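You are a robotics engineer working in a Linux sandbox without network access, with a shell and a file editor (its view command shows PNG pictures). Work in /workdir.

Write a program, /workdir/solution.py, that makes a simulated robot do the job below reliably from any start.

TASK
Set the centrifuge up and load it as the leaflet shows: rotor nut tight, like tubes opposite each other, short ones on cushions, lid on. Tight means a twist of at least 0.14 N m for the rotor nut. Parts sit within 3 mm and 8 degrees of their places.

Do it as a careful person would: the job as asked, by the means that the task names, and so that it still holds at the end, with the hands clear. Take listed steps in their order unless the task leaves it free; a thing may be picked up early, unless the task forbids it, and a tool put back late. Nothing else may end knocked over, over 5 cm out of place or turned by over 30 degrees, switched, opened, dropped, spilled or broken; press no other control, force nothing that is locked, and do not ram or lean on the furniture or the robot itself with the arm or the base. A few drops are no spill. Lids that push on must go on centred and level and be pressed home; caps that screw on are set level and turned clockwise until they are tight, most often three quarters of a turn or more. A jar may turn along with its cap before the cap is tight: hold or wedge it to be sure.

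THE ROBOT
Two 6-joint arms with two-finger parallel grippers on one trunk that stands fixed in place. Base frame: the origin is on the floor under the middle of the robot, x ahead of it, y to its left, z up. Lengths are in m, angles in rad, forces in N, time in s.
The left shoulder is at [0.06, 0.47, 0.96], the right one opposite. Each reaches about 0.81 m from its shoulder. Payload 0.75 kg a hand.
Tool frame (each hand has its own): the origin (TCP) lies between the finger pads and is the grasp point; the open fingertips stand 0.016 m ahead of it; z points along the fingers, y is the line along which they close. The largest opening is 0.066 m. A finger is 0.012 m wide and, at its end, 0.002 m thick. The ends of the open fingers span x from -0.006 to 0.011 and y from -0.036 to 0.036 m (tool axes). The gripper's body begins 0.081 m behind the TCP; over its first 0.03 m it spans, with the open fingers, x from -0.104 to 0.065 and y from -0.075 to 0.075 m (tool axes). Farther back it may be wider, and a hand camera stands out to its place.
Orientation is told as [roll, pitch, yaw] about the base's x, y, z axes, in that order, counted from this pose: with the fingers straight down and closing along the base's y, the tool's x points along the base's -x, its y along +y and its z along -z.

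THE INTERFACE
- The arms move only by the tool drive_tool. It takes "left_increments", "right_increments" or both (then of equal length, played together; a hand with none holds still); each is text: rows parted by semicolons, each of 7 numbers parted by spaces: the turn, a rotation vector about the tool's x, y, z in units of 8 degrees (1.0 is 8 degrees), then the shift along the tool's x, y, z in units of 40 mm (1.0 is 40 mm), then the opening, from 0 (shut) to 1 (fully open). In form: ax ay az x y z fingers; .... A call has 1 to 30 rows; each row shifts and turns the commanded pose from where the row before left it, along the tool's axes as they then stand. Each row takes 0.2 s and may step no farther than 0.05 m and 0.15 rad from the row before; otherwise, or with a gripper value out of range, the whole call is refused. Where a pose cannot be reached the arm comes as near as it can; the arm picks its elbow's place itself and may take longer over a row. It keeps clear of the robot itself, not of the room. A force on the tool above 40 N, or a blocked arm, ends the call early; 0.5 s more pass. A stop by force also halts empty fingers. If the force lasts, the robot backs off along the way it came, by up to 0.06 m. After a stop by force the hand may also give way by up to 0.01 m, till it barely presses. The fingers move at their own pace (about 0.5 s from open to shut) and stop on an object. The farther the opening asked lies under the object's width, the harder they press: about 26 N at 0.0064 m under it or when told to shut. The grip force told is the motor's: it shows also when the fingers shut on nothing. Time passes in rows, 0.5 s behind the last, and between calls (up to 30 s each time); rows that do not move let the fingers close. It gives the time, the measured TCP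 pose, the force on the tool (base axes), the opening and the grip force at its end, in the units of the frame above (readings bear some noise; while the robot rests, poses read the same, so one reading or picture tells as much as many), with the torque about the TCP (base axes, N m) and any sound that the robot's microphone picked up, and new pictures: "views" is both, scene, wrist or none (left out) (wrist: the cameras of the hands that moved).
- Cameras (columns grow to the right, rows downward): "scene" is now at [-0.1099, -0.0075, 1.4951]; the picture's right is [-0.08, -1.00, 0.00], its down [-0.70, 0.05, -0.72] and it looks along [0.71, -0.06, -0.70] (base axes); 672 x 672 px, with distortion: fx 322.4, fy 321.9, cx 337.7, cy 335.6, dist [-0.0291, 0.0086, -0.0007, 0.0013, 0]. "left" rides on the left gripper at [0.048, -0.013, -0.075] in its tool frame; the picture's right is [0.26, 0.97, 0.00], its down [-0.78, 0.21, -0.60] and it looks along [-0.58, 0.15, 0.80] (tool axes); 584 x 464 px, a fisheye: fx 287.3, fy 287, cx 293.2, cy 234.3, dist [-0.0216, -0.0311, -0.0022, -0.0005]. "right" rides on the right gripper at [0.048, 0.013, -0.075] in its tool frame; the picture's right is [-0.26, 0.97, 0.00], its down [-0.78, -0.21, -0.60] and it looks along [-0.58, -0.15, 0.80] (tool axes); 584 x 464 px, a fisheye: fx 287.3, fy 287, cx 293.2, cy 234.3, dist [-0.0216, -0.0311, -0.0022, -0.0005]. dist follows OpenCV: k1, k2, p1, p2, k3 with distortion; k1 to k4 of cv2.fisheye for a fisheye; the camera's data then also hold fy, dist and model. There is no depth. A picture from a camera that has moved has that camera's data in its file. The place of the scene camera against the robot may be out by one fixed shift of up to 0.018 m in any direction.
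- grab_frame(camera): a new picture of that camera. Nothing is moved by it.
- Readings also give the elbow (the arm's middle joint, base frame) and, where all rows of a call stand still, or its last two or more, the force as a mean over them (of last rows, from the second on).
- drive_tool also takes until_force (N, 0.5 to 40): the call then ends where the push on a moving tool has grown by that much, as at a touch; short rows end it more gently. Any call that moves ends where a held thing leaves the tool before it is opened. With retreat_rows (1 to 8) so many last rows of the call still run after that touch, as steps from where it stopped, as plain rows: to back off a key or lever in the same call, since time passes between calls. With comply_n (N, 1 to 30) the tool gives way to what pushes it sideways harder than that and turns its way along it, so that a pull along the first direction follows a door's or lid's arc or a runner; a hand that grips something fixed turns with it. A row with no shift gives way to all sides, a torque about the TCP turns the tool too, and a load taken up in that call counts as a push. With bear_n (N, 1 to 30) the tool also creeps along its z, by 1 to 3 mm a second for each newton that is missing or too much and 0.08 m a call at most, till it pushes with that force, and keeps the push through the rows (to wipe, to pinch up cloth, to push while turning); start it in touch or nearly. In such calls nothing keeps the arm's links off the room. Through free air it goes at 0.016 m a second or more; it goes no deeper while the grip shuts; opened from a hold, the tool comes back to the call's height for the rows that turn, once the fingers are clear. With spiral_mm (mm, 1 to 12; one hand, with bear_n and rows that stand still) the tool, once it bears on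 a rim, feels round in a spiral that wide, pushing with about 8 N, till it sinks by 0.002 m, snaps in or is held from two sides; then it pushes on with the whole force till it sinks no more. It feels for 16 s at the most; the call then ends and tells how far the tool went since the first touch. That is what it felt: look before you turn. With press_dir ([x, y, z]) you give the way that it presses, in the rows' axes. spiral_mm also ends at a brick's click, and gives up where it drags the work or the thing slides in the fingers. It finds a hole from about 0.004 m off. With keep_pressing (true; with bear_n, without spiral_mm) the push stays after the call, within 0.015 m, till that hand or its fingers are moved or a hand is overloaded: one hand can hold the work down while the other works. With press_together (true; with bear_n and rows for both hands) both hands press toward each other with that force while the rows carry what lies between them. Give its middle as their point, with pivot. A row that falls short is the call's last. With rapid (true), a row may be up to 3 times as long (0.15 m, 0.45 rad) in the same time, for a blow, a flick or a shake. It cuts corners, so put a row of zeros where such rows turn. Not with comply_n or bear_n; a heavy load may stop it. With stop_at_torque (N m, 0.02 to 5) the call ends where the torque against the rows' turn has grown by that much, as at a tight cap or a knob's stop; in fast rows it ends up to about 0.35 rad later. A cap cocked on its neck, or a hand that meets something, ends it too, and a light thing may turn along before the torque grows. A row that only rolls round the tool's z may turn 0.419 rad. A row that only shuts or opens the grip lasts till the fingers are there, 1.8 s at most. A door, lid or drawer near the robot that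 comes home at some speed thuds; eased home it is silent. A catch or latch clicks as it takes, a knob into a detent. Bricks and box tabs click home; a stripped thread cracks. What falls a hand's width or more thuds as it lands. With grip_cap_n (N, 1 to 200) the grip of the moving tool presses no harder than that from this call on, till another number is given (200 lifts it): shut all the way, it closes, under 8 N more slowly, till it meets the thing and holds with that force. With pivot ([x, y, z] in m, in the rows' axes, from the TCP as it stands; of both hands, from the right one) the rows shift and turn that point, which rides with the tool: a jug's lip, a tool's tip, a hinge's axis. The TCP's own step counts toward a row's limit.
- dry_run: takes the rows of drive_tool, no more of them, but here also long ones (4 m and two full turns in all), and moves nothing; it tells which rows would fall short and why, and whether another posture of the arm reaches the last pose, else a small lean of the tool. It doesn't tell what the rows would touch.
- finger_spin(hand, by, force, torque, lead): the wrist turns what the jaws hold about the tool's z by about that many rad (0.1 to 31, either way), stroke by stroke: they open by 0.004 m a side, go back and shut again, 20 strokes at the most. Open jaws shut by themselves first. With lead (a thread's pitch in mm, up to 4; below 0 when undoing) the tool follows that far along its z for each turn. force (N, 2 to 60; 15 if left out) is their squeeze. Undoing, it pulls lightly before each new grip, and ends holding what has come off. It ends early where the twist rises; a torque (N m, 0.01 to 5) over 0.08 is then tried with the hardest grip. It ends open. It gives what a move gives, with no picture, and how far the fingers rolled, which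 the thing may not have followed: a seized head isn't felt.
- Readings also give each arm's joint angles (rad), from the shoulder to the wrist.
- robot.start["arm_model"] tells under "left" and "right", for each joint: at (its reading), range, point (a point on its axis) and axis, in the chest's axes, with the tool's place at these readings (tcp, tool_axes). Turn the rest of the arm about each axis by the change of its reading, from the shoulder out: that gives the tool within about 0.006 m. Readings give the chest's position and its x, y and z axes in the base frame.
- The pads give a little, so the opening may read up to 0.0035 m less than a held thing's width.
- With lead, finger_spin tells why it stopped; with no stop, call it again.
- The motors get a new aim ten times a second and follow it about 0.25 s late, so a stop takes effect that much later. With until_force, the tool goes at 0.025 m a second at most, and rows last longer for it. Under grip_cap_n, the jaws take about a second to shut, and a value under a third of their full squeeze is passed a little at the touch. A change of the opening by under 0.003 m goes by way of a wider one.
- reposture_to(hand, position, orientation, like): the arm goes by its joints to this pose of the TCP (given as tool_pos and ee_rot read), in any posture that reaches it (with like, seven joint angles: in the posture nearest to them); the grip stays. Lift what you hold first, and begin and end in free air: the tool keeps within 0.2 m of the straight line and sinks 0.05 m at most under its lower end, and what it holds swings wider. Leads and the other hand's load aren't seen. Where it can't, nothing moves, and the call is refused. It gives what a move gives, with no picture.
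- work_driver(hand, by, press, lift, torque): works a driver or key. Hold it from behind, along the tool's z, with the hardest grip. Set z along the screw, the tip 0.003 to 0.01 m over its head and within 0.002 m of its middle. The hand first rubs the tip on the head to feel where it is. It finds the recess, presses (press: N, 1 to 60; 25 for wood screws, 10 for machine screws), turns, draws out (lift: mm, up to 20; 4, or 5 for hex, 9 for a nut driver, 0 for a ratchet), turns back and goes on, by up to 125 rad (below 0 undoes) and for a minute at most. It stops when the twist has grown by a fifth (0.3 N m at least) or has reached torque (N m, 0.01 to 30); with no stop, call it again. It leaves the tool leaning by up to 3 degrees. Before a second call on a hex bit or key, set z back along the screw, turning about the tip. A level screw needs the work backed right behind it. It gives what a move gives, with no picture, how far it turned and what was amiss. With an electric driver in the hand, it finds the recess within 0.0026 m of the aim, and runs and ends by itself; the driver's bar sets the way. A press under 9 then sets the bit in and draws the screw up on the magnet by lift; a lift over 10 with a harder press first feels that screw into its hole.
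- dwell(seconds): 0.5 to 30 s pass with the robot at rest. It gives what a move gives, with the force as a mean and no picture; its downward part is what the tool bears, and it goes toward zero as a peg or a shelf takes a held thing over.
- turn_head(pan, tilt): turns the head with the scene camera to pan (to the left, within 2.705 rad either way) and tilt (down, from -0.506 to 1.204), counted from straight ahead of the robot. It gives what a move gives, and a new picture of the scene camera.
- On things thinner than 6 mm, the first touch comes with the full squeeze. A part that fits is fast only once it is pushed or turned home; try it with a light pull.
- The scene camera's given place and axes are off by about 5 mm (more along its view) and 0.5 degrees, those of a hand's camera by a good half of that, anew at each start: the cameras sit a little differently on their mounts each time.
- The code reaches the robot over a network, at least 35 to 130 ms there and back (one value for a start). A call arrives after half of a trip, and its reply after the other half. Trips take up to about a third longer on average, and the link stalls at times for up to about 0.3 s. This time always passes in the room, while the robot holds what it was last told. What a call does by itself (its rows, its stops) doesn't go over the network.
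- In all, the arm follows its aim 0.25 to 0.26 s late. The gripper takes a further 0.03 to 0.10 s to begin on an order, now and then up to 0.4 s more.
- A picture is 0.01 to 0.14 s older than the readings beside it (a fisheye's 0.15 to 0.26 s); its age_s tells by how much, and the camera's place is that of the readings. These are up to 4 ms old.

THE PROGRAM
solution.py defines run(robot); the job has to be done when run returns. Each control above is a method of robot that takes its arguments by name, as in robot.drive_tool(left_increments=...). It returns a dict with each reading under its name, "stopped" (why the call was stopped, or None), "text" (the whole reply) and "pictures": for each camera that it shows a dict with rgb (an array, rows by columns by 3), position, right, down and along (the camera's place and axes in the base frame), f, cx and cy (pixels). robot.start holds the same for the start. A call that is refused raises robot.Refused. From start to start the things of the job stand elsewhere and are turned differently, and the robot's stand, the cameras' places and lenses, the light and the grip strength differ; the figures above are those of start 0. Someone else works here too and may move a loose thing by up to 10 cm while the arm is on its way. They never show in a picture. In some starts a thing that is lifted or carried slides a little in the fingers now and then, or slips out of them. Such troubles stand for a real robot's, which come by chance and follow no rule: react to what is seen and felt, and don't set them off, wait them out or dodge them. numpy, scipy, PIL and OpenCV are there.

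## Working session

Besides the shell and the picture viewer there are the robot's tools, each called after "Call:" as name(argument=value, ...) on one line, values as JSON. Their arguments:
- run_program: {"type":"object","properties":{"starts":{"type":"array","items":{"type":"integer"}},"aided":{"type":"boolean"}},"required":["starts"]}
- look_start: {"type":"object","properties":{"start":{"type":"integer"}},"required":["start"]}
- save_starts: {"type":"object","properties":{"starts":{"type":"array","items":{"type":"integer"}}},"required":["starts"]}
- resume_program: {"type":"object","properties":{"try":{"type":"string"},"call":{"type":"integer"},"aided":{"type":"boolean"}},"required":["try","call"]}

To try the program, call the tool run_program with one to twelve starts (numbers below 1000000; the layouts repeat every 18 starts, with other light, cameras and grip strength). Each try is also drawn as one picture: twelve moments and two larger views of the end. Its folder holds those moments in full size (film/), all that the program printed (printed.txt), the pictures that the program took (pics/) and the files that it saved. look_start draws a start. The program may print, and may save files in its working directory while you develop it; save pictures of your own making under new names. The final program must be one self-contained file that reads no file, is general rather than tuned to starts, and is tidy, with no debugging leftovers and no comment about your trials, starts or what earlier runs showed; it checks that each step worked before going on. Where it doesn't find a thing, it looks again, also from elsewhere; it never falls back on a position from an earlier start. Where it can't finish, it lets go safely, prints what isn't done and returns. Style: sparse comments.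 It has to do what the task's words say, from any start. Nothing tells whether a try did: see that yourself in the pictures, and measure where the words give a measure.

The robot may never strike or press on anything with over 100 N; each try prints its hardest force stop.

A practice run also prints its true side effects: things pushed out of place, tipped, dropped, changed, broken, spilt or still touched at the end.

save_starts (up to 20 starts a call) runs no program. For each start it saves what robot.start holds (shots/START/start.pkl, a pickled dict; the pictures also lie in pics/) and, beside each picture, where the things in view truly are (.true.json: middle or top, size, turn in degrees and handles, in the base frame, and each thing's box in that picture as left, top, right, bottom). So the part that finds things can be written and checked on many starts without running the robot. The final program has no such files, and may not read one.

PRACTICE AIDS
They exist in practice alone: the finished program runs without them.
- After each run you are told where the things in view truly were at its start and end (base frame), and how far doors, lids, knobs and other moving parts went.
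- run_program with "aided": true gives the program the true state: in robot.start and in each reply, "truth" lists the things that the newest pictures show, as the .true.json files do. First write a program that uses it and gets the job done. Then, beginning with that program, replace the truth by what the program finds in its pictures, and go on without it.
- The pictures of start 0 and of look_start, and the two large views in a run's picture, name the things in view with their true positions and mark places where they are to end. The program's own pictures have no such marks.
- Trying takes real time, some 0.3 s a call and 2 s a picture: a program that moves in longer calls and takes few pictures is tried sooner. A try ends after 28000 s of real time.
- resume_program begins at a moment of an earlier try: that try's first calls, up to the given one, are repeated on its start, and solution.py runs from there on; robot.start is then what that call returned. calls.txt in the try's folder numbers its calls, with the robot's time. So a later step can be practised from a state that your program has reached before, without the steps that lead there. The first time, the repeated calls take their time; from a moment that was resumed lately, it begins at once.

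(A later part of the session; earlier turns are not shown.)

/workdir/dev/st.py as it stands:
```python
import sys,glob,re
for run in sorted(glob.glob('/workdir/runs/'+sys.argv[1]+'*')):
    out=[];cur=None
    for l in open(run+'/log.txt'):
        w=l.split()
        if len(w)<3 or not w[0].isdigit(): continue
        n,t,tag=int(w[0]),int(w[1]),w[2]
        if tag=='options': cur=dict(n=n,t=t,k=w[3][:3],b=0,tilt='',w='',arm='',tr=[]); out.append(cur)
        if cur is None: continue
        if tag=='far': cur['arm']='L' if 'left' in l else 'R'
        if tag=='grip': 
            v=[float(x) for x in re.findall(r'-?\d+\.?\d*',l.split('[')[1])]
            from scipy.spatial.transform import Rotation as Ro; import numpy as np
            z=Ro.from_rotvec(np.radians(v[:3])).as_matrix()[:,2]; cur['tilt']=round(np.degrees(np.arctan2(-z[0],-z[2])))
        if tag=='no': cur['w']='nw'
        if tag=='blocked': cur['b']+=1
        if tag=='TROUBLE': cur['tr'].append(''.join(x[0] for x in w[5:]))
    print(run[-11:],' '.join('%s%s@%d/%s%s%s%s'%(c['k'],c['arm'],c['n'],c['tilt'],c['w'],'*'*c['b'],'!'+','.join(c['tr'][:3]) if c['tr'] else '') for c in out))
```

Call:
run_program(starts=[207,208,74,77,85,83,107,79])

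```text
start 207: the program ran to its end; ended at 1415 s after 970 calls; force stops 0; side effects: none; picture: runs/036_start207/film.png
truly, at the start (base frame, m): centrifuge middle [0.405, -0.143, 0.794], turned -87.0 degrees; damper ring middle [0.628, -0.034, 0.745], turned -59.0 degrees; rotor middle [0.44, 0.185, 0.767], turned -90.0 degrees; tube sleeve middle [0.34, 0.075, 0.777], turned -112.0 degrees; yellow-capped tube middle [0.563, -0.355, 0.785], turned -90.0 degrees; tube sleeve middle [0.294, 0.131, 0.777], turned 135.0 degrees; purple-capped tube middle [0.563, -0.475, 0.785], turned -90.0 degrees; tube sleeve middle [0.632, 0.066, 0.773], turned 5.0 degrees; tube cushion middle [0.458, 0.329, 0.75], turned -71.0 degrees; short green-capped tube middle [0.66, -0.263, 0.771], turned -81.0 degrees; tube sleeve middle [0.406, 0.333, 0.773], turned -55.0 degrees; yellow-capped tube middle [0.563, -0.435, 0.785], turned -90.0 degrees; tube sleeve middle [0.497, 0.371, 0.773], turned 81.0 degrees; purple-capped tube middle [0.563, -0.395, 0.785], turned -90.0 degrees; tube sleeve middle [0.489, 0.02, 0.773], turned -132.0 degrees; tube cushion middle [0.434, 0.054, 0.754], turned 163.0 degrees
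truly, at the end (base frame, m): centrifuge middle [0.364, -0.144, 0.794], turned -87.0 degrees; rotor middle [0.389, -0.143, 0.815], turned 156.0 degrees; tube sleeve middle [0.448, -0.168, 0.806], turned -66.0 degrees; yellow-capped tube middle [0.337, -0.12, 0.815], turned -83.0 degrees; tube sleeve middle [0.396, -0.206, 0.806], turned 119.0 degrees; purple-capped tube middle [0.343, -0.177, 0.815], turned -56.0 degrees; tube sleeve middle [0.338, -0.181, 0.806], turned 18.0 degrees; short green-capped tube middle [0.395, -0.195, 0.824], turned -22.0 degrees; tube sleeve middle [0.382, -0.079, 0.806], turned 158.0 degrees; yellow-capped tube middle [0.442, -0.166, 0.816], turned 25.0 degrees; tube sleeve middle [0.331, -0.117, 0.806], turned -45.0 degrees; purple-capped tube middle [0.436, -0.109, 0.815], turned 80.0 degrees; tube sleeve middle [0.441, -0.105, 0.806], turned -116.0 degrees; short green-capped tube middle [0.383, -0.091, 0.824], turned -57.0 degrees; centrifuge lid middle [0.391, -0.143, 0.864], turned -57.0 degrees; rotor nut middle [0.389, -0.143, 0.841], turned -107.0 degrees
The centrifuge is set up and loaded.

start 208: the program ran to its end; ended at 1141 s after 891 calls; force stops 0; side effects: none; picture: runs/036_start208/film.png
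truly, at the start (base frame, m): centrifuge middle [0.418, -0.049, 0.794], turned -89.0 degrees; damper ring middle [0.425, 0.156, 0.749], turned 82.0 degrees; rotor middle [0.44, 0.285, 0.767], turned -90.0 degrees; tube sleeve middle [0.651, 0.319, 0.773], turned 32.0 degrees; yellow-capped tube middle [0.563, -0.255, 0.785], turned -90.0 degrees; tube sleeve middle [0.402, 0.428, 0.773], turned -148.0 degrees; purple-capped tube middle [0.563, -0.375, 0.785], turned -90.0 degrees; tube sleeve middle [0.646, 0.126, 0.773], turned 85.0 degrees; tube cushion middle [0.561, 0.216, 0.754], turned -113.0 degrees; short green-capped tube middle [0.607, -0.4, 0.771], turned -92.0 degrees; tube sleeve middle [0.359, 0.171, 0.777], turned 83.0 degrees; yellow-capped tube middle [0.563, -0.335, 0.785], turned -90.0 degrees; tube sleeve middle [0.648, 0.26, 0.773], turned 41.0 degrees; purple-capped tube middle [0.563, -0.295, 0.785], turned -90.0 degrees; tube sleeve middle [0.663, -0.098, 0.773], turned 170.0 degrees; tube cushion middle [0.613, 0.417, 0.75], turned -153.0 degrees
truly, at the end (base frame, m): centrifuge middle [0.419, -0.049, 0.794], turned -89.0 degrees; rotor middle [0.444, -0.048, 0.815], turned 154.0 degrees; tube sleeve middle [0.448, -0.112, 0.806], turned -41.0 degrees; yellow-capped tube middle [0.392, -0.022, 0.815], turned -112.0 degrees; tube sleeve middle [0.439, 0.016, 0.806], turned -83.0 degrees; purple-capped tube middle [0.491, -0.016, 0.816], turned 68.0 degrees; tube sleeve middle [0.497, -0.012, 0.806], turned 26.0 degrees; short green-capped tube middle [0.44, 0.004, 0.824], turned -152.0 degrees; tube sleeve middle [0.501, -0.076, 0.806], turned 101.0 degrees; yellow-capped tube middle [0.495, -0.073, 0.815], turned 2.0 degrees;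 tube sleeve middle [0.391, -0.084, 0.806], turned 85.0 degrees; purple-capped tube middle [0.396, -0.08, 0.815], turned -125.0 degrees; tube sleeve middle [0.386, -0.02, 0.806], turned 131.0 degrees; short green-capped tube middle [0.448, -0.1, 0.824], turned 20.0 degrees; centrifuge lid middle [0.445, -0.047, 0.864], turned -70.0 degrees; rotor nut middle [0.444, -0.048, 0.841], turned 18.0 degrees
the lid does not sit right
the lid does not sit right
The centrifuge is set up and loaded.

start 74: the program ran to its end; ended at 1238 s after 918 calls; force stops 0; side effects: none; picture: runs/036_start74/film.png
truly, at the start (base frame, m): centrifuge middle [0.435, 0.057, 0.794], turned -94.0 degrees; damper ring middle [0.619, 0.264, 0.745], turned 121.0 degrees; rotor middle [0.415, 0.384, 0.767], turned -90.0 degrees; tube sleeve middle [0.696, 0.525, 0.773], turned -141.0 degrees; yellow-capped tube middle [0.563, -0.155, 0.785], turned -90.0 degrees; tube sleeve middle [0.547, 0.354, 0.777], turned -121.0 degrees; purple-capped tube middle [0.563, -0.275, 0.785], turned -90.0 degrees; tube sleeve middle [0.61, 0.512, 0.773], turned -96.0 degrees; tube cushion middle [0.304, 0.31, 0.754], turned -64.0 degrees; short green-capped tube middle [0.74, -0.263, 0.771], turned -4.0 degrees; tube sleeve middle [0.647, 0.029, 0.773], turned 36.0 degrees; yellow-capped tube middle [0.563, -0.235, 0.785], turned -90.0 degrees; tube sleeve middle [0.382, 0.498, 0.773], turned 94.0 degrees; purple-capped tube middle [0.563, -0.195, 0.785], turned -90.0 degrees; tube sleeve middle [0.269, 0.369, 0.777], turned -142.0 degrees; tube cushion middle [0.594, 0.449, 0.75], turned 143.0 degrees
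truly, at the end (base frame, m): centrifuge middle [0.427, 0.054, 0.794], turned -93.0 degrees; rotor middle [0.452, 0.053, 0.815], turned -150.0 degrees; tube sleeve middle [0.452, 0.117, 0.806], turned 178.0 degrees; yellow-capped tube middle [0.452, 0.11, 0.815], turned -42.0 degrees; tube sleeve middle [0.451, -0.011, 0.806], turned -67.0 degrees; purple-capped tube middle [0.402, 0.082, 0.815], turned -46.0 degrees; tube sleeve middle [0.507, 0.084, 0.806], turned 154.0 degrees; short green-capped tube middle [0.406, 0.027, 0.824], turned 40.0 degrees; tube sleeve middle [0.396, 0.085, 0.806], turned 56.0 degrees; yellow-capped tube middle [0.451, -0.005, 0.815], turned -125.0 degrees; purple-capped tube middle [0.502, 0.024, 0.816], turned -80.0 degrees; tube sleeve middle [0.396, 0.021, 0.806], turned 118.0 degrees; short green-capped tube middle [0.497, 0.079, 0.824], turned 143.0 degrees; centrifuge lid middle [0.452, 0.051, 0.864], turned 13.0 degrees; rotor nut middle [0.452, 0.052, 0.841], turned 98.0 degrees; rotor parts tray middle [0.411, 0.353, 0.754], turned -90.0 degrees
the purple tube is not where it was
the lid does not sit right
the lid slipped out of the fingers
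The centrifuge is set up and loaded.

start 77: the program ran to its end; ended at 1138 s after 796 calls; force stops 0; side effects: none; picture: runs/036_start77/film.png
truly, at the start (base frame, m): centrifuge middle [0.423, -0.047, 0.794], turned -87.0 degrees; damper ring middle [0.66, 0.316, 0.745], turned -91.0 degrees; rotor middle [0.387, 0.403, 0.765], turned -29.0 degrees; tube sleeve middle [0.424, 0.187, 0.777], turned -139.0 degrees; yellow-capped tube middle [0.563, -0.255, 0.785], turned -90.0 degrees; tube sleeve middle [0.682, 0.45, 0.773], turned 142.0 degrees; purple-capped tube middle [0.563, -0.375, 0.785], turned -90.0 degrees; tube sleeve middle [0.268, 0.255, 0.773], turned 107.0 degrees; tube cushion middle [0.55, 0.395, 0.75], turned -23.0 degrees; short green-capped tube middle [0.718, -0.274, 0.771], turned 65.0 degrees; tube sleeve middle [0.607, 0.328, 0.773], turned -42.0 degrees; yellow-capped tube middle [0.563, -0.335, 0.785], turned -90.0 degrees; tube sleeve middle [0.635, 0.205, 0.773], turned 32.0 degrees; purple-capped tube middle [0.563, -0.295, 0.785], turned -90.0 degrees; tube sleeve middle [0.622, -0.062, 0.773], turned -21.0 degrees; tube cushion middle [0.52, 0.176, 0.754], turned 75.0 degrees
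truly, at the end (base frame, m): centrifuge middle [0.397, -0.047, 0.794], turned -88.0 degrees; rotor middle [0.422, -0.046, 0.815], turned 154.0 degrees; tube sleeve middle [0.417, 0.018, 0.806], turned 119.0 degrees; yellow-capped tube middle [0.426, -0.103, 0.816], turned -120.0 degrees; tube sleeve middle [0.369, -0.082, 0.806], turned 125.0 degrees; purple-capped tube middle [0.473, -0.07, 0.815], turned 6.0 degrees; tube sleeve middle [0.479, -0.073, 0.806], turned 100.0 degrees; short green-capped tube middle [0.379, -0.075, 0.824], turned 104.0 degrees; tube sleeve middle [0.426, -0.11, 0.806], turned -129.0 degrees; yellow-capped tube middle [0.417, 0.012, 0.815], turned -144.0 degrees; tube sleeve middle [0.474, -0.01, 0.806], turned -22.0 degrees; purple-capped tube middle [0.37, -0.021, 0.815], turned -75.0 degrees; tube sleeve middle [0.364, -0.018, 0.806], turned -79.0 degrees; short green-capped tube middle [0.465, -0.016, 0.824], turned -131.0 degrees; centrifuge lid middle [0.422, -0.045, 0.864], turned -71.0 degrees; rotor nut middle [0.422, -0.046, 0.841], turned 69.0 degrees
the rotor nut is not where it was
The centrifuge is set up and loaded.

start 85: the program ran to its end; ended at 1380 s after 949 calls; force stops 0; side effects: none; picture: runs/036_start85/film.png
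truly, at the start (base frame, m): centrifuge middle [0.44, -0.052, 0.794], turned -91.0 degrees; damper ring middle [0.302, 0.23, 0.749], turned -5.0 degrees; rotor middle [0.44, 0.285, 0.767], turned -90.0 degrees; tube sleeve middle [0.658, 0.071, 0.773], turned -129.0 degrees; yellow-capped tube middle [0.563, -0.255, 0.785], turned -90.0 degrees; tube sleeve middle [0.488, 0.118, 0.773], turned 10.0 degrees; purple-capped tube middle [0.563, -0.375, 0.785], turned -90.0 degrees; tube sleeve middle [0.675, 0.257, 0.773], turned 172.0 degrees; tube cushion middle [0.441, 0.419, 0.75], turned 76.0 degrees; short green-capped tube middle [0.632, -0.415, 0.771], turned -88.0 degrees; tube sleeve middle [0.322, 0.365, 0.777], turned 80.0 degrees; yellow-capped tube middle [0.563, -0.335, 0.785], turned -90.0 degrees; tube sleeve middle [0.556, 0.442, 0.773], turned -143.0 degrees; purple-capped tube middle [0.563, -0.295, 0.785], turned -90.0 degrees; tube sleeve middle [0.657, -0.013, 0.773], turned 119.0 degrees; tube cushion middle [0.616, 0.096, 0.75], turned -159.0 degrees
truly, at the end (base frame, m): centrifuge middle [0.434, -0.05, 0.794], turned -88.0 degrees; rotor middle [0.459, -0.05, 0.815], turned 149.0 degrees; tube sleeve middle [0.46, 0.014, 0.806], turned -147.0 degrees; yellow-capped tube middle [0.41, -0.02, 0.815], turned -98.0 degrees; tube sleeve middle [0.513, -0.083, 0.806], turned 25.0 degrees; purple-capped tube middle [0.408, -0.078, 0.815], turned 29.0 degrees; tube sleeve middle [0.515, -0.019, 0.806], turned 92.0 degrees; short green-capped tube middle [0.46, 0.002, 0.824], turned -142.0 degrees; tube sleeve middle [0.403, -0.081, 0.806], turned 153.0 degrees; yellow-capped tube middle [0.508, -0.079, 0.816], turned 9.0 degrees; tube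 sleeve middle [0.457, -0.114, 0.806], turned 117.0 degrees; purple-capped tube middle [0.509, -0.023, 0.815], turned 69.0 degrees; tube sleeve middle [0.404, -0.017, 0.806], turned -115.0 degrees; short green-capped tube middle [0.457, -0.102, 0.824], turned 171.0 degrees; centrifuge lid middle [0.459, -0.049, 0.864], turned -58.0 degrees; rotor nut middle [0.459, -0.05, 0.841], turned 107.0 degrees
The centrifuge is set up and loaded.

start 83: the program ran to its end; ended at 1846 s after 1497 calls; force stops 0; side effects: none; picture: runs/036_start83/film.png
truly, at the start (base frame, m): centrifuge middle [0.45, 0.056, 0.794], turned -90.0 degrees; damper ring middle [0.7, 0.436, 0.745], turned 109.0 degrees; rotor middle [0.44, 0.385, 0.767], turned -90.0 degrees; tube sleeve middle [0.265, 0.337, 0.773], turned 113.0 degrees; yellow-capped tube middle [0.563, -0.155, 0.785], turned -90.0 degrees; tube sleeve middle [0.308, 0.46, 0.777], turned -46.0 degrees; purple-capped tube middle [0.563, -0.275, 0.785], turned -90.0 degrees; tube sleeve middle [0.358, 0.495, 0.773], turned 143.0 degrees; tube cushion middle [0.309, 0.377, 0.754], turned 8.0 degrees; short green-capped tube middle [0.656, 0.075, 0.771], turned -55.0 degrees; tube sleeve middle [0.625, 0.241, 0.773], turned 107.0 degrees; yellow-capped tube middle [0.563, -0.235, 0.785], turned -90.0 degrees; tube sleeve middle [0.472, 0.216, 0.773], turned 102.0 degrees; purple-capped tube middle [0.563, -0.195, 0.785], turned -90.0 degrees; tube sleeve middle [0.668, -0.048, 0.773], turned -170.0 degrees; tube cushion middle [0.29, 0.254, 0.754], turned -140.0 degrees
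truly, at the end (base frame, m): centrifuge middle [0.443, 0.055, 0.794], turned -89.0 degrees; rotor middle [0.468, 0.055, 0.815], turned -88.0 degrees; tube sleeve middle [0.466, 0.119, 0.806], turned -176.0 degrees; yellow-capped tube middle [0.466, 0.113, 0.815], turned -48.0 degrees; tube sleeve middle [0.522, 0.089, 0.806], turned 114.0 degrees; purple-capped tube middle [0.417, 0.082, 0.815], turned -117.0 degrees; tube sleeve middle [0.524, 0.025, 0.806], turned 25.0 degrees; short green-capped tube middle [0.423, 0.028, 0.824], turned -41.0 degrees; tube sleeve middle [0.413, 0.022, 0.806], turned 115.0 degrees; yellow-capped tube middle [0.469, -0.002, 0.815], turned -128.0 degrees; tube sleeve middle [0.47, -0.008, 0.806], turned 180.0 degrees; purple-capped tube middle [0.518, 0.028, 0.815], turned 15.0 degrees; tube sleeve middle [0.411, 0.085, 0.806], turned -14.0 degrees; short green-capped tube middle [0.512, 0.083, 0.824], turned -15.0 degrees; centrifuge lid middle [0.469, 0.056, 0.864], turned -179.0 degrees; rotor nut middle [0.468, 0.055, 0.841], turned 113.0 degrees
the fingers missed the sleeve
the sleeve could not be held over its place
the sleeve would not go in
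the sleeve is not where it was
the sleeve would not go in
the sleeve would not go in
The centrifuge is set up and loaded.

start 107: the program ran to its end; ended at 1415 s after 1033 calls; force stops 0; side effects: none; picture: runs/036_start107/film.png
truly, at the start (base frame, m): centrifuge middle [0.417, 0.075, 0.794], turned -96.0 degrees; damper ring middle [0.594, 0.521, 0.745], turned 25.0 degrees; rotor middle [0.44, 0.385, 0.767], turned -90.0 degrees; tube sleeve middle [0.66, 0.289, 0.773], turned -49.0 degrees; yellow-capped tube middle [0.563, -0.155, 0.785], turned -90.0 degrees; tube sleeve middle [0.458, 0.552, 0.773], turned -35.0 degrees; purple-capped tube middle [0.563, -0.275, 0.785], turned -90.0 degrees; tube sleeve middle [0.389, 0.513, 0.773], turned -158.0 degrees; tube cushion middle [0.481, 0.281, 0.754], turned -105.0 degrees; short green-capped tube middle [0.645, 0.197, 0.771], turned 132.0 degrees; tube sleeve middle [0.637, 0.39, 0.773], turned 86.0 degrees; yellow-capped tube middle [0.563, -0.235, 0.785], turned -90.0 degrees; tube sleeve middle [0.325, 0.26, 0.777], turned -95.0 degrees; purple-capped tube middle [0.563, -0.195, 0.785], turned -90.0 degrees; tube sleeve middle [0.658, -0.009, 0.773], turned 109.0 degrees; tube cushion middle [0.259, 0.263, 0.75], turned -95.0 degrees
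truly, at the end (base frame, m): centrifuge middle [0.407, 0.074, 0.794], turned -95.0 degrees; rotor middle [0.432, 0.072, 0.815], turned -154.0 degrees; tube sleeve middle [0.378, 0.108, 0.806], turned -66.0 degrees; yellow-capped tube middle [0.436, 0.13, 0.815], turned -39.0 degrees; tube sleeve middle [0.489, 0.1, 0.806], turned -172.0 degrees; purple-capped tube middle [0.384, 0.104, 0.815], turned -104.0 degrees; tube sleeve middle [0.436, 0.136, 0.806], turned 27.0 degrees; short green-capped tube middle [0.385, 0.05, 0.824], turned 128.0 degrees; tube sleeve middle [0.374, 0.044, 0.806], turned 87.0 degrees; yellow-capped tube middle [0.428, 0.015, 0.816], turned 1.0 degrees; tube sleeve middle [0.427, 0.008, 0.806], turned 3.0 degrees; purple-capped tube middle [0.48, 0.04, 0.815], turned 17.0 degrees; tube sleeve middle [0.485, 0.037, 0.806], turned 158.0 degrees; short green-capped tube middle [0.478, 0.095, 0.824], turned 108.0 degrees; centrifuge lid middle [0.433, 0.072, 0.864], turned 41.0 degrees; rotor nut middle [0.432, 0.072, 0.841], turned -77.0 degrees
The centrifuge is set up and loaded.

start 79: the program ran to its end; ended at 1174 s after 875 calls; force stops 0; side effects: none; picture: runs/036_start79/film.png
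truly, at the start (base frame, m): centrifuge middle [0.418, 0.011, 0.794], turned -92.0 degrees; damper ring middle [0.258, 0.35, 0.745], turned 110.0 degrees; rotor middle [0.44, 0.335, 0.767], turned -90.0 degrees; tube sleeve middle [0.338, 0.477, 0.773], turned -174.0 degrees; yellow-capped tube middle [0.563, -0.205, 0.785], turned -90.0 degrees; tube sleeve middle [0.672, 0.315, 0.773], turned 0.0 degrees; purple-capped tube middle [0.563, -0.325, 0.785], turned -90.0 degrees; tube sleeve middle [0.616, 0.046, 0.773], turned -65.0 degrees; tube cushion middle [0.633, 0.296, 0.75], turned -47.0 degrees; short green-capped tube middle [0.657, -0.073, 0.771], turned -44.0 degrees; tube sleeve middle [0.604, 0.416, 0.773], turned 31.0 degrees; yellow-capped tube middle [0.563, -0.285, 0.785], turned -90.0 degrees; tube sleeve middle [0.417, 0.215, 0.777], turned -115.0 degrees; purple-capped tube middle [0.563, -0.245, 0.785], turned -90.0 degrees; tube sleeve middle [0.563, 0.205, 0.777], turned -90.0 degrees; tube cushion middle [0.647, 0.379, 0.75], turned 141.0 degrees
truly, at the end (base frame, m): centrifuge middle [0.394, 0.014, 0.794], turned -91.0 degrees; rotor middle [0.419, 0.014, 0.815], turned 149.0 degrees; tube sleeve middle [0.364, 0.047, 0.806], turned 27.0 degrees; yellow-capped tube middle [0.417, -0.044, 0.815], turned 3.0 degrees; tube sleeve middle [0.42, 0.078, 0.806], turned -34.0 degrees; purple-capped tube middle [0.468, -0.016, 0.816], turned -5.0 degrees; tube sleeve middle [0.363, -0.017, 0.806], turned 10.0 degrees; short green-capped tube middle [0.373, -0.012, 0.824], turned -15.0 degrees; tube sleeve middle [0.474, 0.045, 0.806], turned -63.0 degrees; yellow-capped tube middle [0.42, 0.071, 0.815], turned -52.0 degrees; tube sleeve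 middle [0.473, -0.02, 0.806], turned -108.0 degrees; purple-capped tube middle [0.37, 0.044, 0.815], turned -98.0 degrees; tube sleeve middle [0.418, -0.05, 0.806], turned -150.0 degrees; short green-capped tube middle [0.464, 0.039, 0.824], turned -69.0 degrees; centrifuge lid middle [0.42, 0.013, 0.864], turned -90.0 degrees; rotor nut middle [0.419, 0.014, 0.841], turned -169.0 degrees
The centrifuge is set up and loaded.
```

```bash
cd /workdir && python3 dev/st.py 036 2>&1 | cut -c1-260 | head -80
```

```text
36_start107 damL@59/5 rotL@107/5 rot@141/ cleR@175/55 cleL@198/45 rotL@251/5 sleL@412/20** sleL@513/30 sleL@543/10 sleL@577/10 sleL@612/25 sleR@653/40 cusL@686/10 cusL@713/10** greL@802/30 greR@836/15 yelR@867/20 purR@899/35 purR@930/40 yelR@962/60 lidR@991/35
36_start207 dam@59/ cleR@92/25 cleR@114/45 damR@214/-5 rotL@249/40 rotR@286/10 sleR@443/25 sleR@476/30 sleL@508/50 sleL@542/45 sleL@575/65 sleL@605/65* cusL@662/20* cusL@714/60 purR@740/20 yelR@774/20 yelR@804/20 greR@835/30 greR@865/25 purR@894/15 lidR@926/-5
36_start208 damL@57/-25 rotL@95/30 rotL@129/30 sleL@292/15 sleL@327/20* sleL@381/35* sleL@447/35 sleL@478/50 sleR@510/45 cusL@542/10 cusL@573/55 yelR@599/20 yelR@632/25 greR@664/15 purR@692/15 greR@723/30 purR@752/40 lidR@783/10!dnsr lidR@814/15!dnsr lidR@846/
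036_start74 damL@59/15 rotL@97/10 rotL@131/10 sleL@276/20 sleL@314/20 sleL@349/30 sleL@384/10 sleL@414/25 sle@445/ cleL@481/50 sleL@533/35 cusL@566/10 cusL@593/10 yelR@619/25 greR@653/25 purR@681/40!tinwiw purR@689/40 purR@720/40 yelR@752/60 greR@783/60 lidR@8
036_start77 damL@59/20 rotL@95/30 rotL@128/25!ninwiw rotL@136/25 sleL@278/20 sleL@310/35 sleL@345/35 sleL@376/10 sleL@407/50 sle@437/ sleR@467/45 cusL@499/20 cusL@530/20 purR@557/25 purR@591/20 yelR@624/20 greR@658/20 yelR@689/30 greR@721/40 lidR@750/10
036_start79 damL@58/-15 rotL@96/20 rotL@131/15 sleL@284/20 sleL@316/15 sleL@347/10 sleL@378/35* sleL@441/40* sle@495/ sleL@524/45* cusL@590/10 cusL@617/15 purR@649/25 yelR@683/10 purR@713/25 greR@744/25 yelR@772/45 greR@803/45 lidR@831/20
036_start83 damL@58/20* rotL@120/15 rotL@153/15 sleL@303/25* sleL@362/20 sleL@395/20 sleL@432/10 sleL@464/35 sleR@494/60!mts sleR@511/60**!cnbhoip sleR@630/45*****!wngi sleR@775/!inwiw sleR@779/40*****!wngi sleR@907/40*****!wngi sleR@1062/45 cusL@1096/10 cusL@
036_start85 damL@58/-25* rotL@121/35 rotL@155/-25 sleL@309/20 sleL@342/40 sleL@378/40 sleL@411/20 sleL@442/50 sle@472/ cleR@544/50 sleR@598/25 cusL@635/10 cusL@667/40 cusR@692/10 yelR@721/20 greR@753/20 yelR@786/25 purR@816/15 greR@847/30 purR@876/40 lidR@906/
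```

```bash
cd /workdir && for s in 74 85 107; do echo == $s; grep -E "slide|   in |push|relocate| room |TEXT" runs/036_start$s/log.txt | cut -c1-170 | awk '!/push/ || NR%3==0'; done
```

```text
== 74
445 1026 room ['slee'] 87 0,0:37.5 -20,0:24.9 -38,0:21.6 -55,0:12.8 -20,28:22.9 -> [-55.   0.   0.]
445 1027 slide left 10.4 [  19.6 -148.6   43.3  395.6  111.4  832.5] [0.58 0.66 1.55 0.78 1.08 0.35]
445 1028 slide right 10.9 [-142.2   38.1   37.9  386.8   13.4  836.3] [ 0.75  0.86  1.12  0.77  1.14 -2.2 ]
449 1041    in [-0.5  0.6 -0.7 -4.4  5.   5.8] [ 2.7 -2.2 -0.4]
450 1043    in [-0.8 -0.3  0.7  5.2  5.5  8. ] [ 3.5  3.7 -0.9]
450 1043    push 0 [-1. -1.  8.] [ 2.1 -1.3 -0.1]
453 1051    push 5 [-6. -0.  4.] [ 9.3  7.7 -1.6]
456 1063    push 5 [-5. -0.  7.] [ 21.7 -10.    0.7]
459 1075    push 15 [-15.  -1.   5.] [10.8  6.7 -0.3]
462 1085    push 19 [-19.   2.   9.] [21.1 -6.1  0.7]
465 1098    push 28 [-27.  -1.   7.] [10.2  2.4  2.2]
468 1109    push 37 [-38.   2.  10.] [22.6 -1.5  3.9]
471 1122    push 51 [-50.   1.   7.] [7.5 4.2 0.7]
481 1165 relocate 0.95 [  0.    0.5   3.1 -58.3   3.5  -0.6]
503 1208 slide left 1.1 [165.   -0.   -0.  214.2 150.8 833.5] [ 1.08  0.18  2.23  0.22  0.52 -2.32]
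503 1208 slide right 1.4 [-165.4    0.    -5.6  212.2  -15.   833.3] [ 1.23  0.46  1.74  0.03  0.72 -1.92]
506 1221    in [-0.2  0.1  0.2  0.9  0.9  0.1] [-2.   2.   2.5]
507 1223    in [ 0.3  0.2 -0.2 -0.1  0.5  0.1] [-1.2 -3.   1.5]
508 1226    push 0 [0. 1. 0.] [-1.8 -2.7  1.5]
511 1237    push 1 [-0. -1. -2.] [-24.2  14.   11.8]
512 1242    push 1 [ 2. -1. -1.] [-9.9 -2.7  0.2]
515 1254    push 6 [ 4. -2. -2.] [-19.6   8.    6.6]
518 1268    push 18 [18. -3.  2.] [-10.   -2.8  -0.8]
520 1277    push 23 [23. -3. -1.] [-17.    4.9   1.9]
523 1289    push 38 [36. -8.  1.] [-4.7 -2.9  1.1]
533 1330 relocate 1.0 [ 0.   0.5 -1.8 49.9 -9.4 -0. ]
854 2064 TEXT left None [] [ 0.6  2.5 13.4]
867 2102 TEXT left stopped in row 5 (left hand): the held thing left the tool; the commanded pose is now the measured one ['stopped in row 5 (left hand): the held thing l
911 2230 TEXT left None [] [-1.2  0.9 13.5]
== 85
472 1087 room ['slee'] 88 0,0:40.3 -20,0:32.4 -38,0:15.1 -55,0:12.8 -20,28:35.7 -> [-55.   0.   0.]
472 1088 slide left 11.2 [138.4  57.3 -43.3 390.5  -8.9 836.5] [ 0.72  0.84  1.15  0.84  1.12 -1.93]
472 1089 slide right 11.2 [-138.4   57.3   43.3  390.5 -104.   836.5] [ 0.57  0.63  1.58  0.86  1.03 -2.3 ]
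475 1099    in [ 0.8 -0.3 -0.7  6.3 -5.1  9. ] [ 2.3 -2.7 -0.3]
476 1101    in [-0.6 -0.1  0.8  5.4  4.5  6.4] [2.1 1.6 0.1]
476 1101    push -2 [ 2. -1. 12.] [ 3.3 -1.7  0. ]
479 1109    push 4 [-3.  0.  5.] [ 9.6  6.1 -1.6]
482 1118    push 6 [-6.  0.  5.] [11.5 -6.8  5.5]
485 1128    push 8 [-8. -1.  9.] [18.8  7.6  8.4]
488 1140    push 22 [-21.   0.  17.] [13.4 -7.1  4.8]
491 1151    push 41 [-33.  -0.  23.] [8.9 0.8 9.4]
494 1163    push 60 [-61.  -1.  22.] [ 7.7 -2.8  5.8]
503 1188 relocate 0.22 [ -0.1  -0.    0.  -54.6  -1.7  -9. ]
505 1192 relocate 0.98 [ 0.1  0.1 -0.1 -3.7 -0.2 -0.9]
505 1193 slide left 11.2 [138.4  57.3 -43.3 386.8  -8.9 836.5] [ 0.73  0.84  1.17  0.84  1.11 -1.93]
505 1194 slide right 11.2 [-138.4   57.3   43.3  386.7 -103.9  836.5] [ 0.57  0.62  1.59  0.86  1.03 -2.31]
510 1215    in [ 0.9  0.2 -1.   8.7 -3.9  9.1] [ 3.4 -1.9  0.1]
511 1217    in [-0.4  0.1  0.6  4.5  2.9  5.2] [ 2.9  1.8 -0.4]
512 1218    push 2 [1. 1. 7.] [3.6 1.4 0. ]
515 1227    push 5 [-7.  1.  6.] [10.  -6.9 -1. ]
518 1237    push 8 [-7. -0. 10.] [16.5  8.4  0.8]
521 1249    push 15 [-11.   2.   7.] [18.4 -9.3 -1. ]
524 1262    push 22 [-26.   1.  19.] [10.2  5.4  5.6]
527 1273    push 26 [-23.   3.   7.] [25.5 -9.   0.9]
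530 1286    push 37 [-39.   2.  17.] [8.6 4.5 7.2]
533 1298    push 48 [-47.   2.   6.] [24.4 -5.4  2.6]
536 1312    push 60 [-61.   2.  17.] [10.1  4.3  5.1]
544 1337 relocate 1.0 [ -0.1  -0.1   2.9 -50.2   8.1  -0.1]
569 1386 slide left 0.9 [165.   -0.   -0.  218.   32.  833.5] [ 1.16  0.42  1.81  0.21  0.69 -2.04]
569 1386 slide right 2.1 [-165.    -0.    -0.   221.4 -133.9  833.5] [ 1.05  0.19  2.19  0.29  0.51 -2.34]
573 1398    in [-0.1 -0.   0.   1.6 -0.9 -0.5] [-2.4  4.7  0.5]
574 1401    in [ 0.4  0.4 -0.   1.6 -0.7 -0.4] [-6.5 -4.8  3.6]
574 1401    push -1 [-1. -1. -0.] [-1.5  3.7  0.5]
577 1410    push 0 [-1. -1. -1.] [-13.8  -8.2  10. ]
580 1422    push 3 [ 2. -4. -0.] [-13.1   6.8   0.9]
582 1428    push 5 [ 4. -1.  0.] [-21.5  -6.2  12.2]
585 1439    push 17 [16. -6.  0.] [-21.    7.4   3.4]
588 1451    push 32 [31. -8.  4.] [-7.1 -2.1  1.2]
598 1495 relocate 1.0 [-0.3 -0.2 -0.1 48.4 -8.  -0.1]
661 1683 TEXT left stopped in row 5 (left hand): the held thing left the tool; the commanded pose is now the measured one ['stopped in row 5 (left hand): the held thing l
942 2343 TEXT right None [] [-1.7 -2.2 12.8]
== 107
141  336 room ['slee', 'roto'] 67 0,0:86.2 -20,0:35.5 -38,0:24.3 -55,0:17.0 -> [-55.   0.   0.]
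141  336 slide left 10.4 [  -0.  -157.    42.9  378.3  127.7  833.8] [0.58 0.57 1.66 0.73 1.   0.16]
141  337 slide right 10.2 [-111.2  -85.3   -6.7  365.7   27.3  832.5] [0.79 0.84 1.18 0.84 1.04 2.23]
144  350    in [-0.5  0.9 -0.6 -0.5  5.3  8.1] [ 2.1 -0.7  0. ]
145  352    in [ 0.3 -0.4  0.4 -3.3  1.7  4.2] [ 3.8  2.7 -0.8]
145  352    push -1 [ 2. -0.  9.] [1.4 0.  0. ]
148  357    push 3 [-1. -0.  3.] [10.6  7.9 -2.7]
151  362    push 4 [-5. -0.  6.] [11.2 -4.6  9. ]
154  369    push 11 [-9. -2.  5.] [13.3  7.7 -1.3]
157  375    push 17 [-18.  -0.   9.] [15.6 -5.   1.9]
160  382    push 27 [-26.  -1.   8.] [13.2  3.4  2.8]
163  389    push 37 [-38.   0.  10.] [16.8 -3.   4.6]
166  395    push 51 [-50.   1.   9.] [13.9  1.8  4.3]
175  418 relocate 1.0 [  0.    0.3   0.7 -58.3  -4.   -0.6]
219  520 slide left 2.7 [160.5   0.   -7.3 201.2 173.  833.5] [ 0.98  0.1   2.35  0.54  0.5  -2.6 ]
219  521 slide right 17.5 [  -0.  -171.4  -19.5  195.8    7.2  833. ] [1.2  0.54 1.59 0.32 0.85 1.03]
223  534    in [-0.3  0.3 -0.3  0.9  2.3 -0.8] [-2.2  1.8  0.7]
224  537    in [ 0.  -0.5 -0.1 -5.4 -0.5  2. ] [-7.6 -6.6  6.6]
225  538    push -2 [-5.  0.  3.] [-5.2 -6.3  4.9]
228  543    push -2 [ 1. -0. -1.] [-13.6   7.9  -0.7]
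231  548    push 3 [0. 3. 5.] [-13.6  -1.3   1.5]
234  554    push 8 [ 9. -2.  2.] [-20.    9.2  16.4]
237  559    push 22 [20. -1.  9.] [-13.2   1.9  -2.2]
239  562    push 24 [25. -3.  6.] [-22.    8.9  19.1]
241  567    push 36 [36. -1. 12.] [-18.7  -3.5  10.7]
251  587 relocate 1.0 [ 0.2  0.3  0.1 48.5  2.2 -0.8]
1028 2533 TEXT left None [] [-0.8  2.6 13.4]
```

```bash
cd /workdir && grep -h "   in " runs/034_*/log.txt | head -12 | cut -c1-100; echo; awk '$1>=783' runs/036_start208/log.txt | grep -vE "settle|anchor|track" | cut -c1-190
```

```text
 [3.86 3.84 4.44 5.58 2.73 2.46]]
783 1757   after 0.78 [34, 34] [ 0.1  0.1  0.  -0.8 -0.4  0.6] [-0.63 -0.48  0.6 ]
783 1757 snapshot 1757
783 1757 snapshot 1757
783 1757 options lid [ 0.42 -0.31  0.74] [(np.float64(0.2), 'r', 'lid', [0.444, -0.044, 0.833])]
785 1762 far lid right 0.78 1.00 158 [  -0.4    0.2   -0.   417.  -312.4  741.9] [ 0.7 -0.5  0.7]
785 1762   grip 0.2 [  44.1 -164.5   -3.9   13.1    0.    64.7] [ 0.43  0.34  2.05 -0.03  0.6  -0.08]
787 1766   near 0.65 130 [-0.3  0.7  0.3] [   0.1   -0.1   -0.2  416.7 -311.7  742.2]
792 1771   shut 30.8 [ 0.1  0.4 -0.   1.3  1.1  1.2]
793 1775 place lid 0.2 [ 0.85  0.73  0.9  -0.06  1.35  0.08]
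798 1786   slid 0.56 0.56 [-0.1  0.   0.  -0.  -0.1 -0. ]
798 1786   held 0.56 [100, 134] [-0.   0.1 -0.  -0.6 -0.8 -0.1] to seat [ 0.  -0.2 15.  -0.4  0.3 31.2]
798 1786    lower [ 0.  -0.2] [-0.4  0.3 31.2] [1.1 1.7 0.7] 0
799 1788    lower [-0.  -0.3] [ 0.8  0.1 24.9] [ 1.8  1.5 -0.3] 0
800 1789    lower [-0.2  0.4] [-0.4 -0.6 18. ] [-3.1 -3.  -2.3] 0
801 1790    lower [-0.2  0.1] [-0.2 -0.1 12.8] [ 6.9  6.8 -1.6] 0
802 1791    lower [-0.1 -0.1] [ 0.8 -0.2 12.4] [ 4.4  5.4 -1.8] 1
803 1793    lower [ 0.1 -0.1] [0.3 0.1 6.9] [2.7 3.4 1.5] 0
804 1798    lower [ 0.1 -0.4] [1.2 0.5 5.8] [-2.1 -1.9  2.1] 2
805 1804    lower [ 0.1 -0.2] [0.7 0.3 4.5] [-2.  -1.   3.1] 5
806 1808    lower [ 0.2 -0.3] [1.4 0.9 4.4] [0.3 0.8 5.2] 8
809 1819   slid 0.63 0.64 [-0. -0.  0.  0. -0. -0.]
809 1819   held 0.63 [103, 130] [ 0.8 -2.5 -0.1  1.1  0.6 -0.6] to seat [ 1.  -2.8 15.6  3.8  1.9  4.2]
814 1833   after 0.55 [128, 157] [-0.3  0.4  0.   0.8 -0.1  4. ] [1.25 0.24 4.01]
814 1833 TROUBLE the lid does not sit right
814 1833 options lid [ 0.45 -0.04  0.84] [(np.float64(0.2), 'r', 'lid', [0.444, -0.044, 0.833])]
816 1837 far lid right 0.71 0.61 161 [  1.   -1.8  -0.1 448.5 -43.6 835.7] [ 3.2  0.9 -1. ]
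816 1837   grip 0.2 [  63.5 -153.3   -8.4   17.7    0.    63.7] [ 0.86  0.65  1.17 -0.09  1.05  0.13]
818 1841   near 0.79 131 [-2.7 -1.2  1.3] [ -0.3   1.1   0.  445.8 -44.8 837. ]
824 1850   shut 30.9 [ 0.2  0.1 -0.1  0.9 -0.6  0.7]
825 1856 place lid 0.0 [ 0.86  0.6   1.15 -0.07  1.09  0.09]
829 1861   slid 0.61 0.60 [ 0. -0.  0. -0.  0.  0.]
829 1861   held 0.61 [105, 133] [ 0.2 -3.9 -0.1 -1.5 -0.6  0.3] to seat [ 3.  -3.  -0.3  4.2  3.4 33. ]
829 1861    lower [ 3. -3.] [ 4.2  3.4 33. ] [ 1.2  1.7 -0.4] 0
830 1863    lower [ 0.  -0.1] [-0.9  0.4 26.9] [-5.4 -6.4 -3.1] 0
831 1863    lower [ 0.2 -0.1] [ 1.   0.1 22.9] [0.7 1.4 0. ] 0
832 1864    lower [0.1 0.1] [ 0.1  0.7 17.6] [0.9 2.3 0. ] 0
833 1865    lower [0.1 0.1] [-0.2  0.4 14.6] [0.5 1.6 0.7] 0
834 1866    lower [-0.1 -0.3] [ 1.5 -0.4 10.8] [1.4 1.6 0.1] 0
835 1866    lower [0.1 0. ] [-1.2  1.8  6.6] [ 0.5  1.5 -0.9] 0
836 1868    lower [0.2 0. ] [-1.2  1.8  2.7] [0.1 0.4 9.6] 0
837 1872    lower [ 0.3 -0.1] [-0.8  1.8  2.6] [-4.4 -2.1 12.6] 3
838 1875    lower [ 0.3 -0.1] [-0.8  1.8  2.6] [-6.4 -5.1 10.6] 7
841 1882   slid 0.64 0.60 [-0.9 -3.2  0.2 -0.1 -0.1  0.6]
841 1882   held 0.64 [103, 126] [ 0.4  0.5 -0.1  1.2  0.4 -1.8] to seat [-0.5  0.2 -0.3 -0.9  0.2  4.3]
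846 1892   after 0.61 [128, 158] [-0.1 -0.1  0.  -0.9  0.4  4. ] [-1.02  0.54  3.97]
846 1892 TROUBLE the lid does not sit right
846 1892 options lid [ 0.44 -0.04  0.84] [(np.float64(0.2), 'r', 'lid', [0.444, -0.044, 0.833])]
848 1895 far lid right 0.68 0.96 160 [ -0.7   0.1   0.1 443.7 -45.3 838.2] [ 0.1 -1.2  1.6]
848 1895   grip 0.2 [  63.5 -153.3   -8.4   17.7    0.    63.7] [ 0.86  0.67  1.11 -0.08  1.13  0.12]
850 1898   near 0.77 132 [ 0.4  0.8 -1.3] [ -0.6   0.1   0.3 444.1 -44.4 837. ]
854 1904   shut 30.8 [ 0.2 -0.  -0.2  0.1  0.8 -0.6]
855 1910 place lid 0.0 [ 0.86  0.65  1.07 -0.07  1.18  0.09]
859 1915   slid 0.57 0.58 [-0.  0.  0.  0. -0. -0.]
859 1915   held 0.57 [106, 132] [-1.6 -2.   0.4  0.  -0.6  1.7] to seat [ 2.8 -0.7 -0.   1.2  2.4 30.5]
859 1915    lower [ 2.8 -0.7] [ 1.2  2.4 30.5] [0.1 1.4 0.6] 0
860 1916    lower [-0.  0.] [-1.2 -0.4 23.4] [-6.  -7.3 -3.2] 0
861 1917    lower [-0.1 -0.2] [ 0.7 -0.3 18.3] [ 1.3  1.3 -0.8] 0
862 1918    lower [-0.1 -0.1] [ 1.  -0.4 15. ] [1.4 0.3 0.6] 0
863 1919    lower [ 0.2 -0.1] [-0.4  1.1 10.4] [1.  2.1 1.1] 0
864 1920    lower [-0.1  0.1] [-0.8  0.3  5.4] [1.1 1.9 0.6] 0
865 1922    lower [0.  0.1] [-0.8  0.7  0.9] [-0.5  1.7  2.7] 0
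866 1925    lower [-0.  -0.1] [-0.5  0.8  0.4] [-2.   0.1 13.1] 3
867 1930    lower [ 0.1 -0.1] [-0.4  0.9  0.4] [-2.3 -1.4 16.1] 6
870 1937   slid 0.63 0.51 [ 0.8  4.4 -0.2  0.2  0.4 -1.5]
870 1937   held 0.63 [102, 129] [ 0.4 -1.  -0.1  0.7  0.2 -0.4] to seat [ 0.5 -1.   1.   1.4  0.9  0.3]
875 1949   after 0.64 [129, 160] [ 0.1 -0.  -0.   0.5  0.3 -0.2] [ 0.51  0.19 -0.15]
875 1949 snapshot 1950
884 1993 TEXT right None [] [-3.6 -1.4 12. ]
886 2004 pressed [-0.  -0.5 -0.3 -2.2  0.3 -4.6] [-1.5 -1.5  1.4]
889 2013   after 0.58 [131, 179] [ 0.7 -1.2  0.   1.3  0.7  0.3] [0.07 0.03 0.29]
889 2013 snapshot 2013
889 2013 snapshot 2013
891 2019 end: 891 calls 191 pics, 2019 s, 1963 s waiting
```

```bash
cd /workdir && awk '$1>=812' runs/036_start74/log.txt | grep -vE "settle|anchor|track" | cut -c1-190
```

```text
 [1.05 2.58 3.38 1.65 1.01 1.03]]
813 1931   after 0.84 [34, 34] [-0.4 -0.   0.  -1.9  0.3  0.3] [-1.94  0.77  0.26]
813 1931 snapshot 1932
813 1931 snapshot 1932
813 1931 options lid [ 0.42 -0.21  0.74] [(np.float64(0.9), 'r', 'lid', [0.453, 0.057, 0.833])]
815 1936 far lid right 0.75 0.95 170 [  -0.1    0.     0.1  419.1 -213.   742.8] [ 0.3 -1.2 -0.6]
815 1937   grip 0.9 [ -74.  -128.2   23.3   34.7    0.    55.7] [ 0.86  0.67  1.58 -0.61  1.24  2.23]
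817 1941   near 0.59 132 [-0.1 -0.3 -0.1] [  -0.5   -0.2   -0.2  418.9 -213.3  742.7]
821 1944   shut 30.9 [ 0.2  0.2  0.1 -0.1 -0.3 -0. ]
822 1948 place lid 0.1 [ 0.95  0.75  0.98 -0.16  0.86  0.28]
827 1965   slid 0.52 0.53 [-0.  0.  0.  0. -0.  0.]
827 1965   held 0.52 [106, 156] [ 0.3  0.1 -0.2 -1.1 -0.5  1.1] to seat [ -0.   -0.6 105.5  -0.7   1.5  31.5]
827 1965    lower [-0.4 -0.3] [-0.7  1.5 31.5] [-1.5 -3.2 -1. ] 0
828 1966    lower [-0.   0.2] [ 0.2 -0.1 27.1] [-5.7 -7.4 -2.7] 0
829 1967    lower [-0.2 -0.1] [ 1.1  0.7 23.4] [0.4 1.8 0.4] 0
830 1968    lower [-0.2 -0.2] [-0.   1.  18.6] [0.6 0.6 0.2] 0
831 1969    lower [ 0.1 -0. ] [ 0.2  0.1 14.8] [ 0.1  1.4 -0.6] 0
832 1970    lower [0.1 0. ] [ 0.2 -0.1 10.8] [ 0.6  1.1 -0.1] 0
833 1971    lower [0.2 0.1] [ 0.1 -0.5  6.2] [1.4 1.4 0.6] 0
834 1973    lower [-0. -0.] [0.4 0.1 2.8] [0.7 0.7 1.2] 0
835 1977    lower [-0.2 -0. ] [1.1 0.5 1.3] [0.7 1.1 1.8] 2
836 1981    lower [-0.5 -0.1] [1.8 1.2 1. ] [-1.9 -2.7 10. ] 6
837 1986    lower [-0.5 -0.1] [1.8 1.3 1. ] [-6.3 -9.8  6.7] 9
840 1995   slid 0.46 0.46 [ 0.2 -0.9 -0.1  0.4  0.4 -0.4]
840 1995   held 0.46 [103, 145] [ 0.8 -2.4 -0.6  0.  -0.1 -0.3] to seat [ -1.8  -2.9 105.2   3.8   1.5   0.1]
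845 2013   after 0.51 [131, 166] [-0.2 -0.3  0.   0.7 -0.2  0.3] [0.42 0.06 0.28]
845 2013 snapshot 2013
854 2064 TEXT left None [] [ 0.6  2.5 13.4]
856 2075 pressed [ 0.  -0.7 -0.  -2.5  0.7 -3.9] [ 1.1 -1.3  3.4]
858 2081   after 0.50 [133] [-0.  -0.5  0.  -1.6  0.9  4.7] [-2.04  0.92  4.73]
858 2081 TROUBLE the lid does not sit right
858 2081 options lid [0.45 0.06 0.84] [(np.float64(0.2), 'l', 'lid', [0.453, 0.057, 0.833])]
860 2085 far lid left 0.42 0.86 161 [ -1.8   0.8   0.1 449.8  58.8 843.6] [-1.7  1.3  6.1]
860 2085   grip 0.1 [ -63.5 -153.3    8.4   17.7    0.    63.7] [ 0.82  0.62  1.18 -0.01  1.06 -0.01]
862 2089   near 0.44 132 [0.5 1.5 1.8] [ -1.4  -0.   -0.1 450.4  60.2 845.4]
866 2097   shut 29.2 [-0.2 -0.  -0.2 -0.8  0.5 -1.4]
867 2102 TEXT left stopped in row 5 (left hand): the held thing left the tool; the commanded pose is now the measured one ['stopped in row 5 (left hand): the held thing left the tool; the co
869 2104 TROUBLE the lid slipped out of the fingers
871 2109 found lid 1 [  1.8   0.   -0.1 453.8  60.8 828. ] [0.91 0.55]
871 2109 options lid [0.45 0.06 0.83] [(np.float64(0.2), 'l', 'lid', [0.453, 0.057, 0.833])]
873 2115 far lid left 0.54 0.98 161 [ -2.2  -2.7   0.1 458.   53.4 830.9] [ 4.2 -7.4  2.9]
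873 2115   grip 0.2 [ -65.3 -157.7    5.7   13.1    0.    64.7] [ 0.84  0.69  1.09 -0.06  1.12  0.02]
875 2118   near 0.56 134 [-1.6  4.   0.9] [  1.4  -0.7  -0.3 456.5  57.3 831.8]
879 2125   shut 30.9 [-0.2 -0.1  0.1 -0.2  1.8 -1.9]
880 2132 place lid 0.0 [ 0.84  0.66  1.06 -0.04  1.18 -0.02]
885 2142   slid 0.62 0.61 [-0.  0.  0. -0. -0.  0.]
885 2142   held 0.62 [98, 117] [-1.4  0.   0.4  0.3  0.5 -4.7] to seat [ 0.8 -1.7  0.   0.   2.8 35.4]
885 2142    lower [ 0.8 -1.7] [ 0.   2.8 35.4] [ 0.3 -0.6 -0.8] 0
886 2143    lower [ 0.1 -0. ] [-0.9  1.2 27.9] [-5.   6.  -3.9] 0
887 2144    lower [-0.2 -0.1] [ 0.4 -0.8 22.9] [ 1.1 -1.2  0.9] 0
888 2145    lower [-0.2 -0. ] [ 0.4 -0.9 17.5] [ 0.6 -0.6  0.7] 0
889 2146    lower [-0.1 -0.4] [ 1.2  0.6 10.4] [ 0.8 -0.4  0.4] 0
890 2148    lower [0.3 0.2] [-0.7  0.9  3.6] [ 0.   1.2 -1. ] 0
891 2152    lower [ 0.  -0.1] [ 0.7 -0.4  1.4] [ 0.1 -1.   3.6] 1
892 2156    lower [-0.2 -0.3] [ 1.6 -1.1  1.1] [-0.4  1.5 11. ] 5
893 2161    lower [-0.2 -0.3] [ 1.7 -1.1  1.1] [-0.2  2.7 13.2] 8
896 2169   slid 0.48 0.47 [-0.4  0.2  0.1 -0.   0.   0.1]
896 2169   held 0.48 [99, 117] [-1.6 -3.4  0.3  0.5 -0.2 -0.8] to seat [-1.3 -3.7  0.4  3.1 -1.   0.9]
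901 2180   after 0.60 [131, 151] [-0.5 -1.4 -0.   1.8 -1.1 -0.3] [ 0.42 -0.62 -0.28]
901 2180 snapshot 2181
911 2230 TEXT left None [] [-1.2  0.9 13.5]
913 2242 pressed [ 0.1 -2.2 -0.2 -5.7  1.3 -3.9] [ 3.1 -4.   1.5]
916 2250   after 0.52 [137, 176] [-0.7 -1.4 -0.   1.3 -1.8 -0.3] [-0.14 -1.03 -0.29]
916 2250 snapshot 2250
916 2250 snapshot 2250
918 2257 end: 918 calls 183 pics, 2257 s, 2195 s waiting
```

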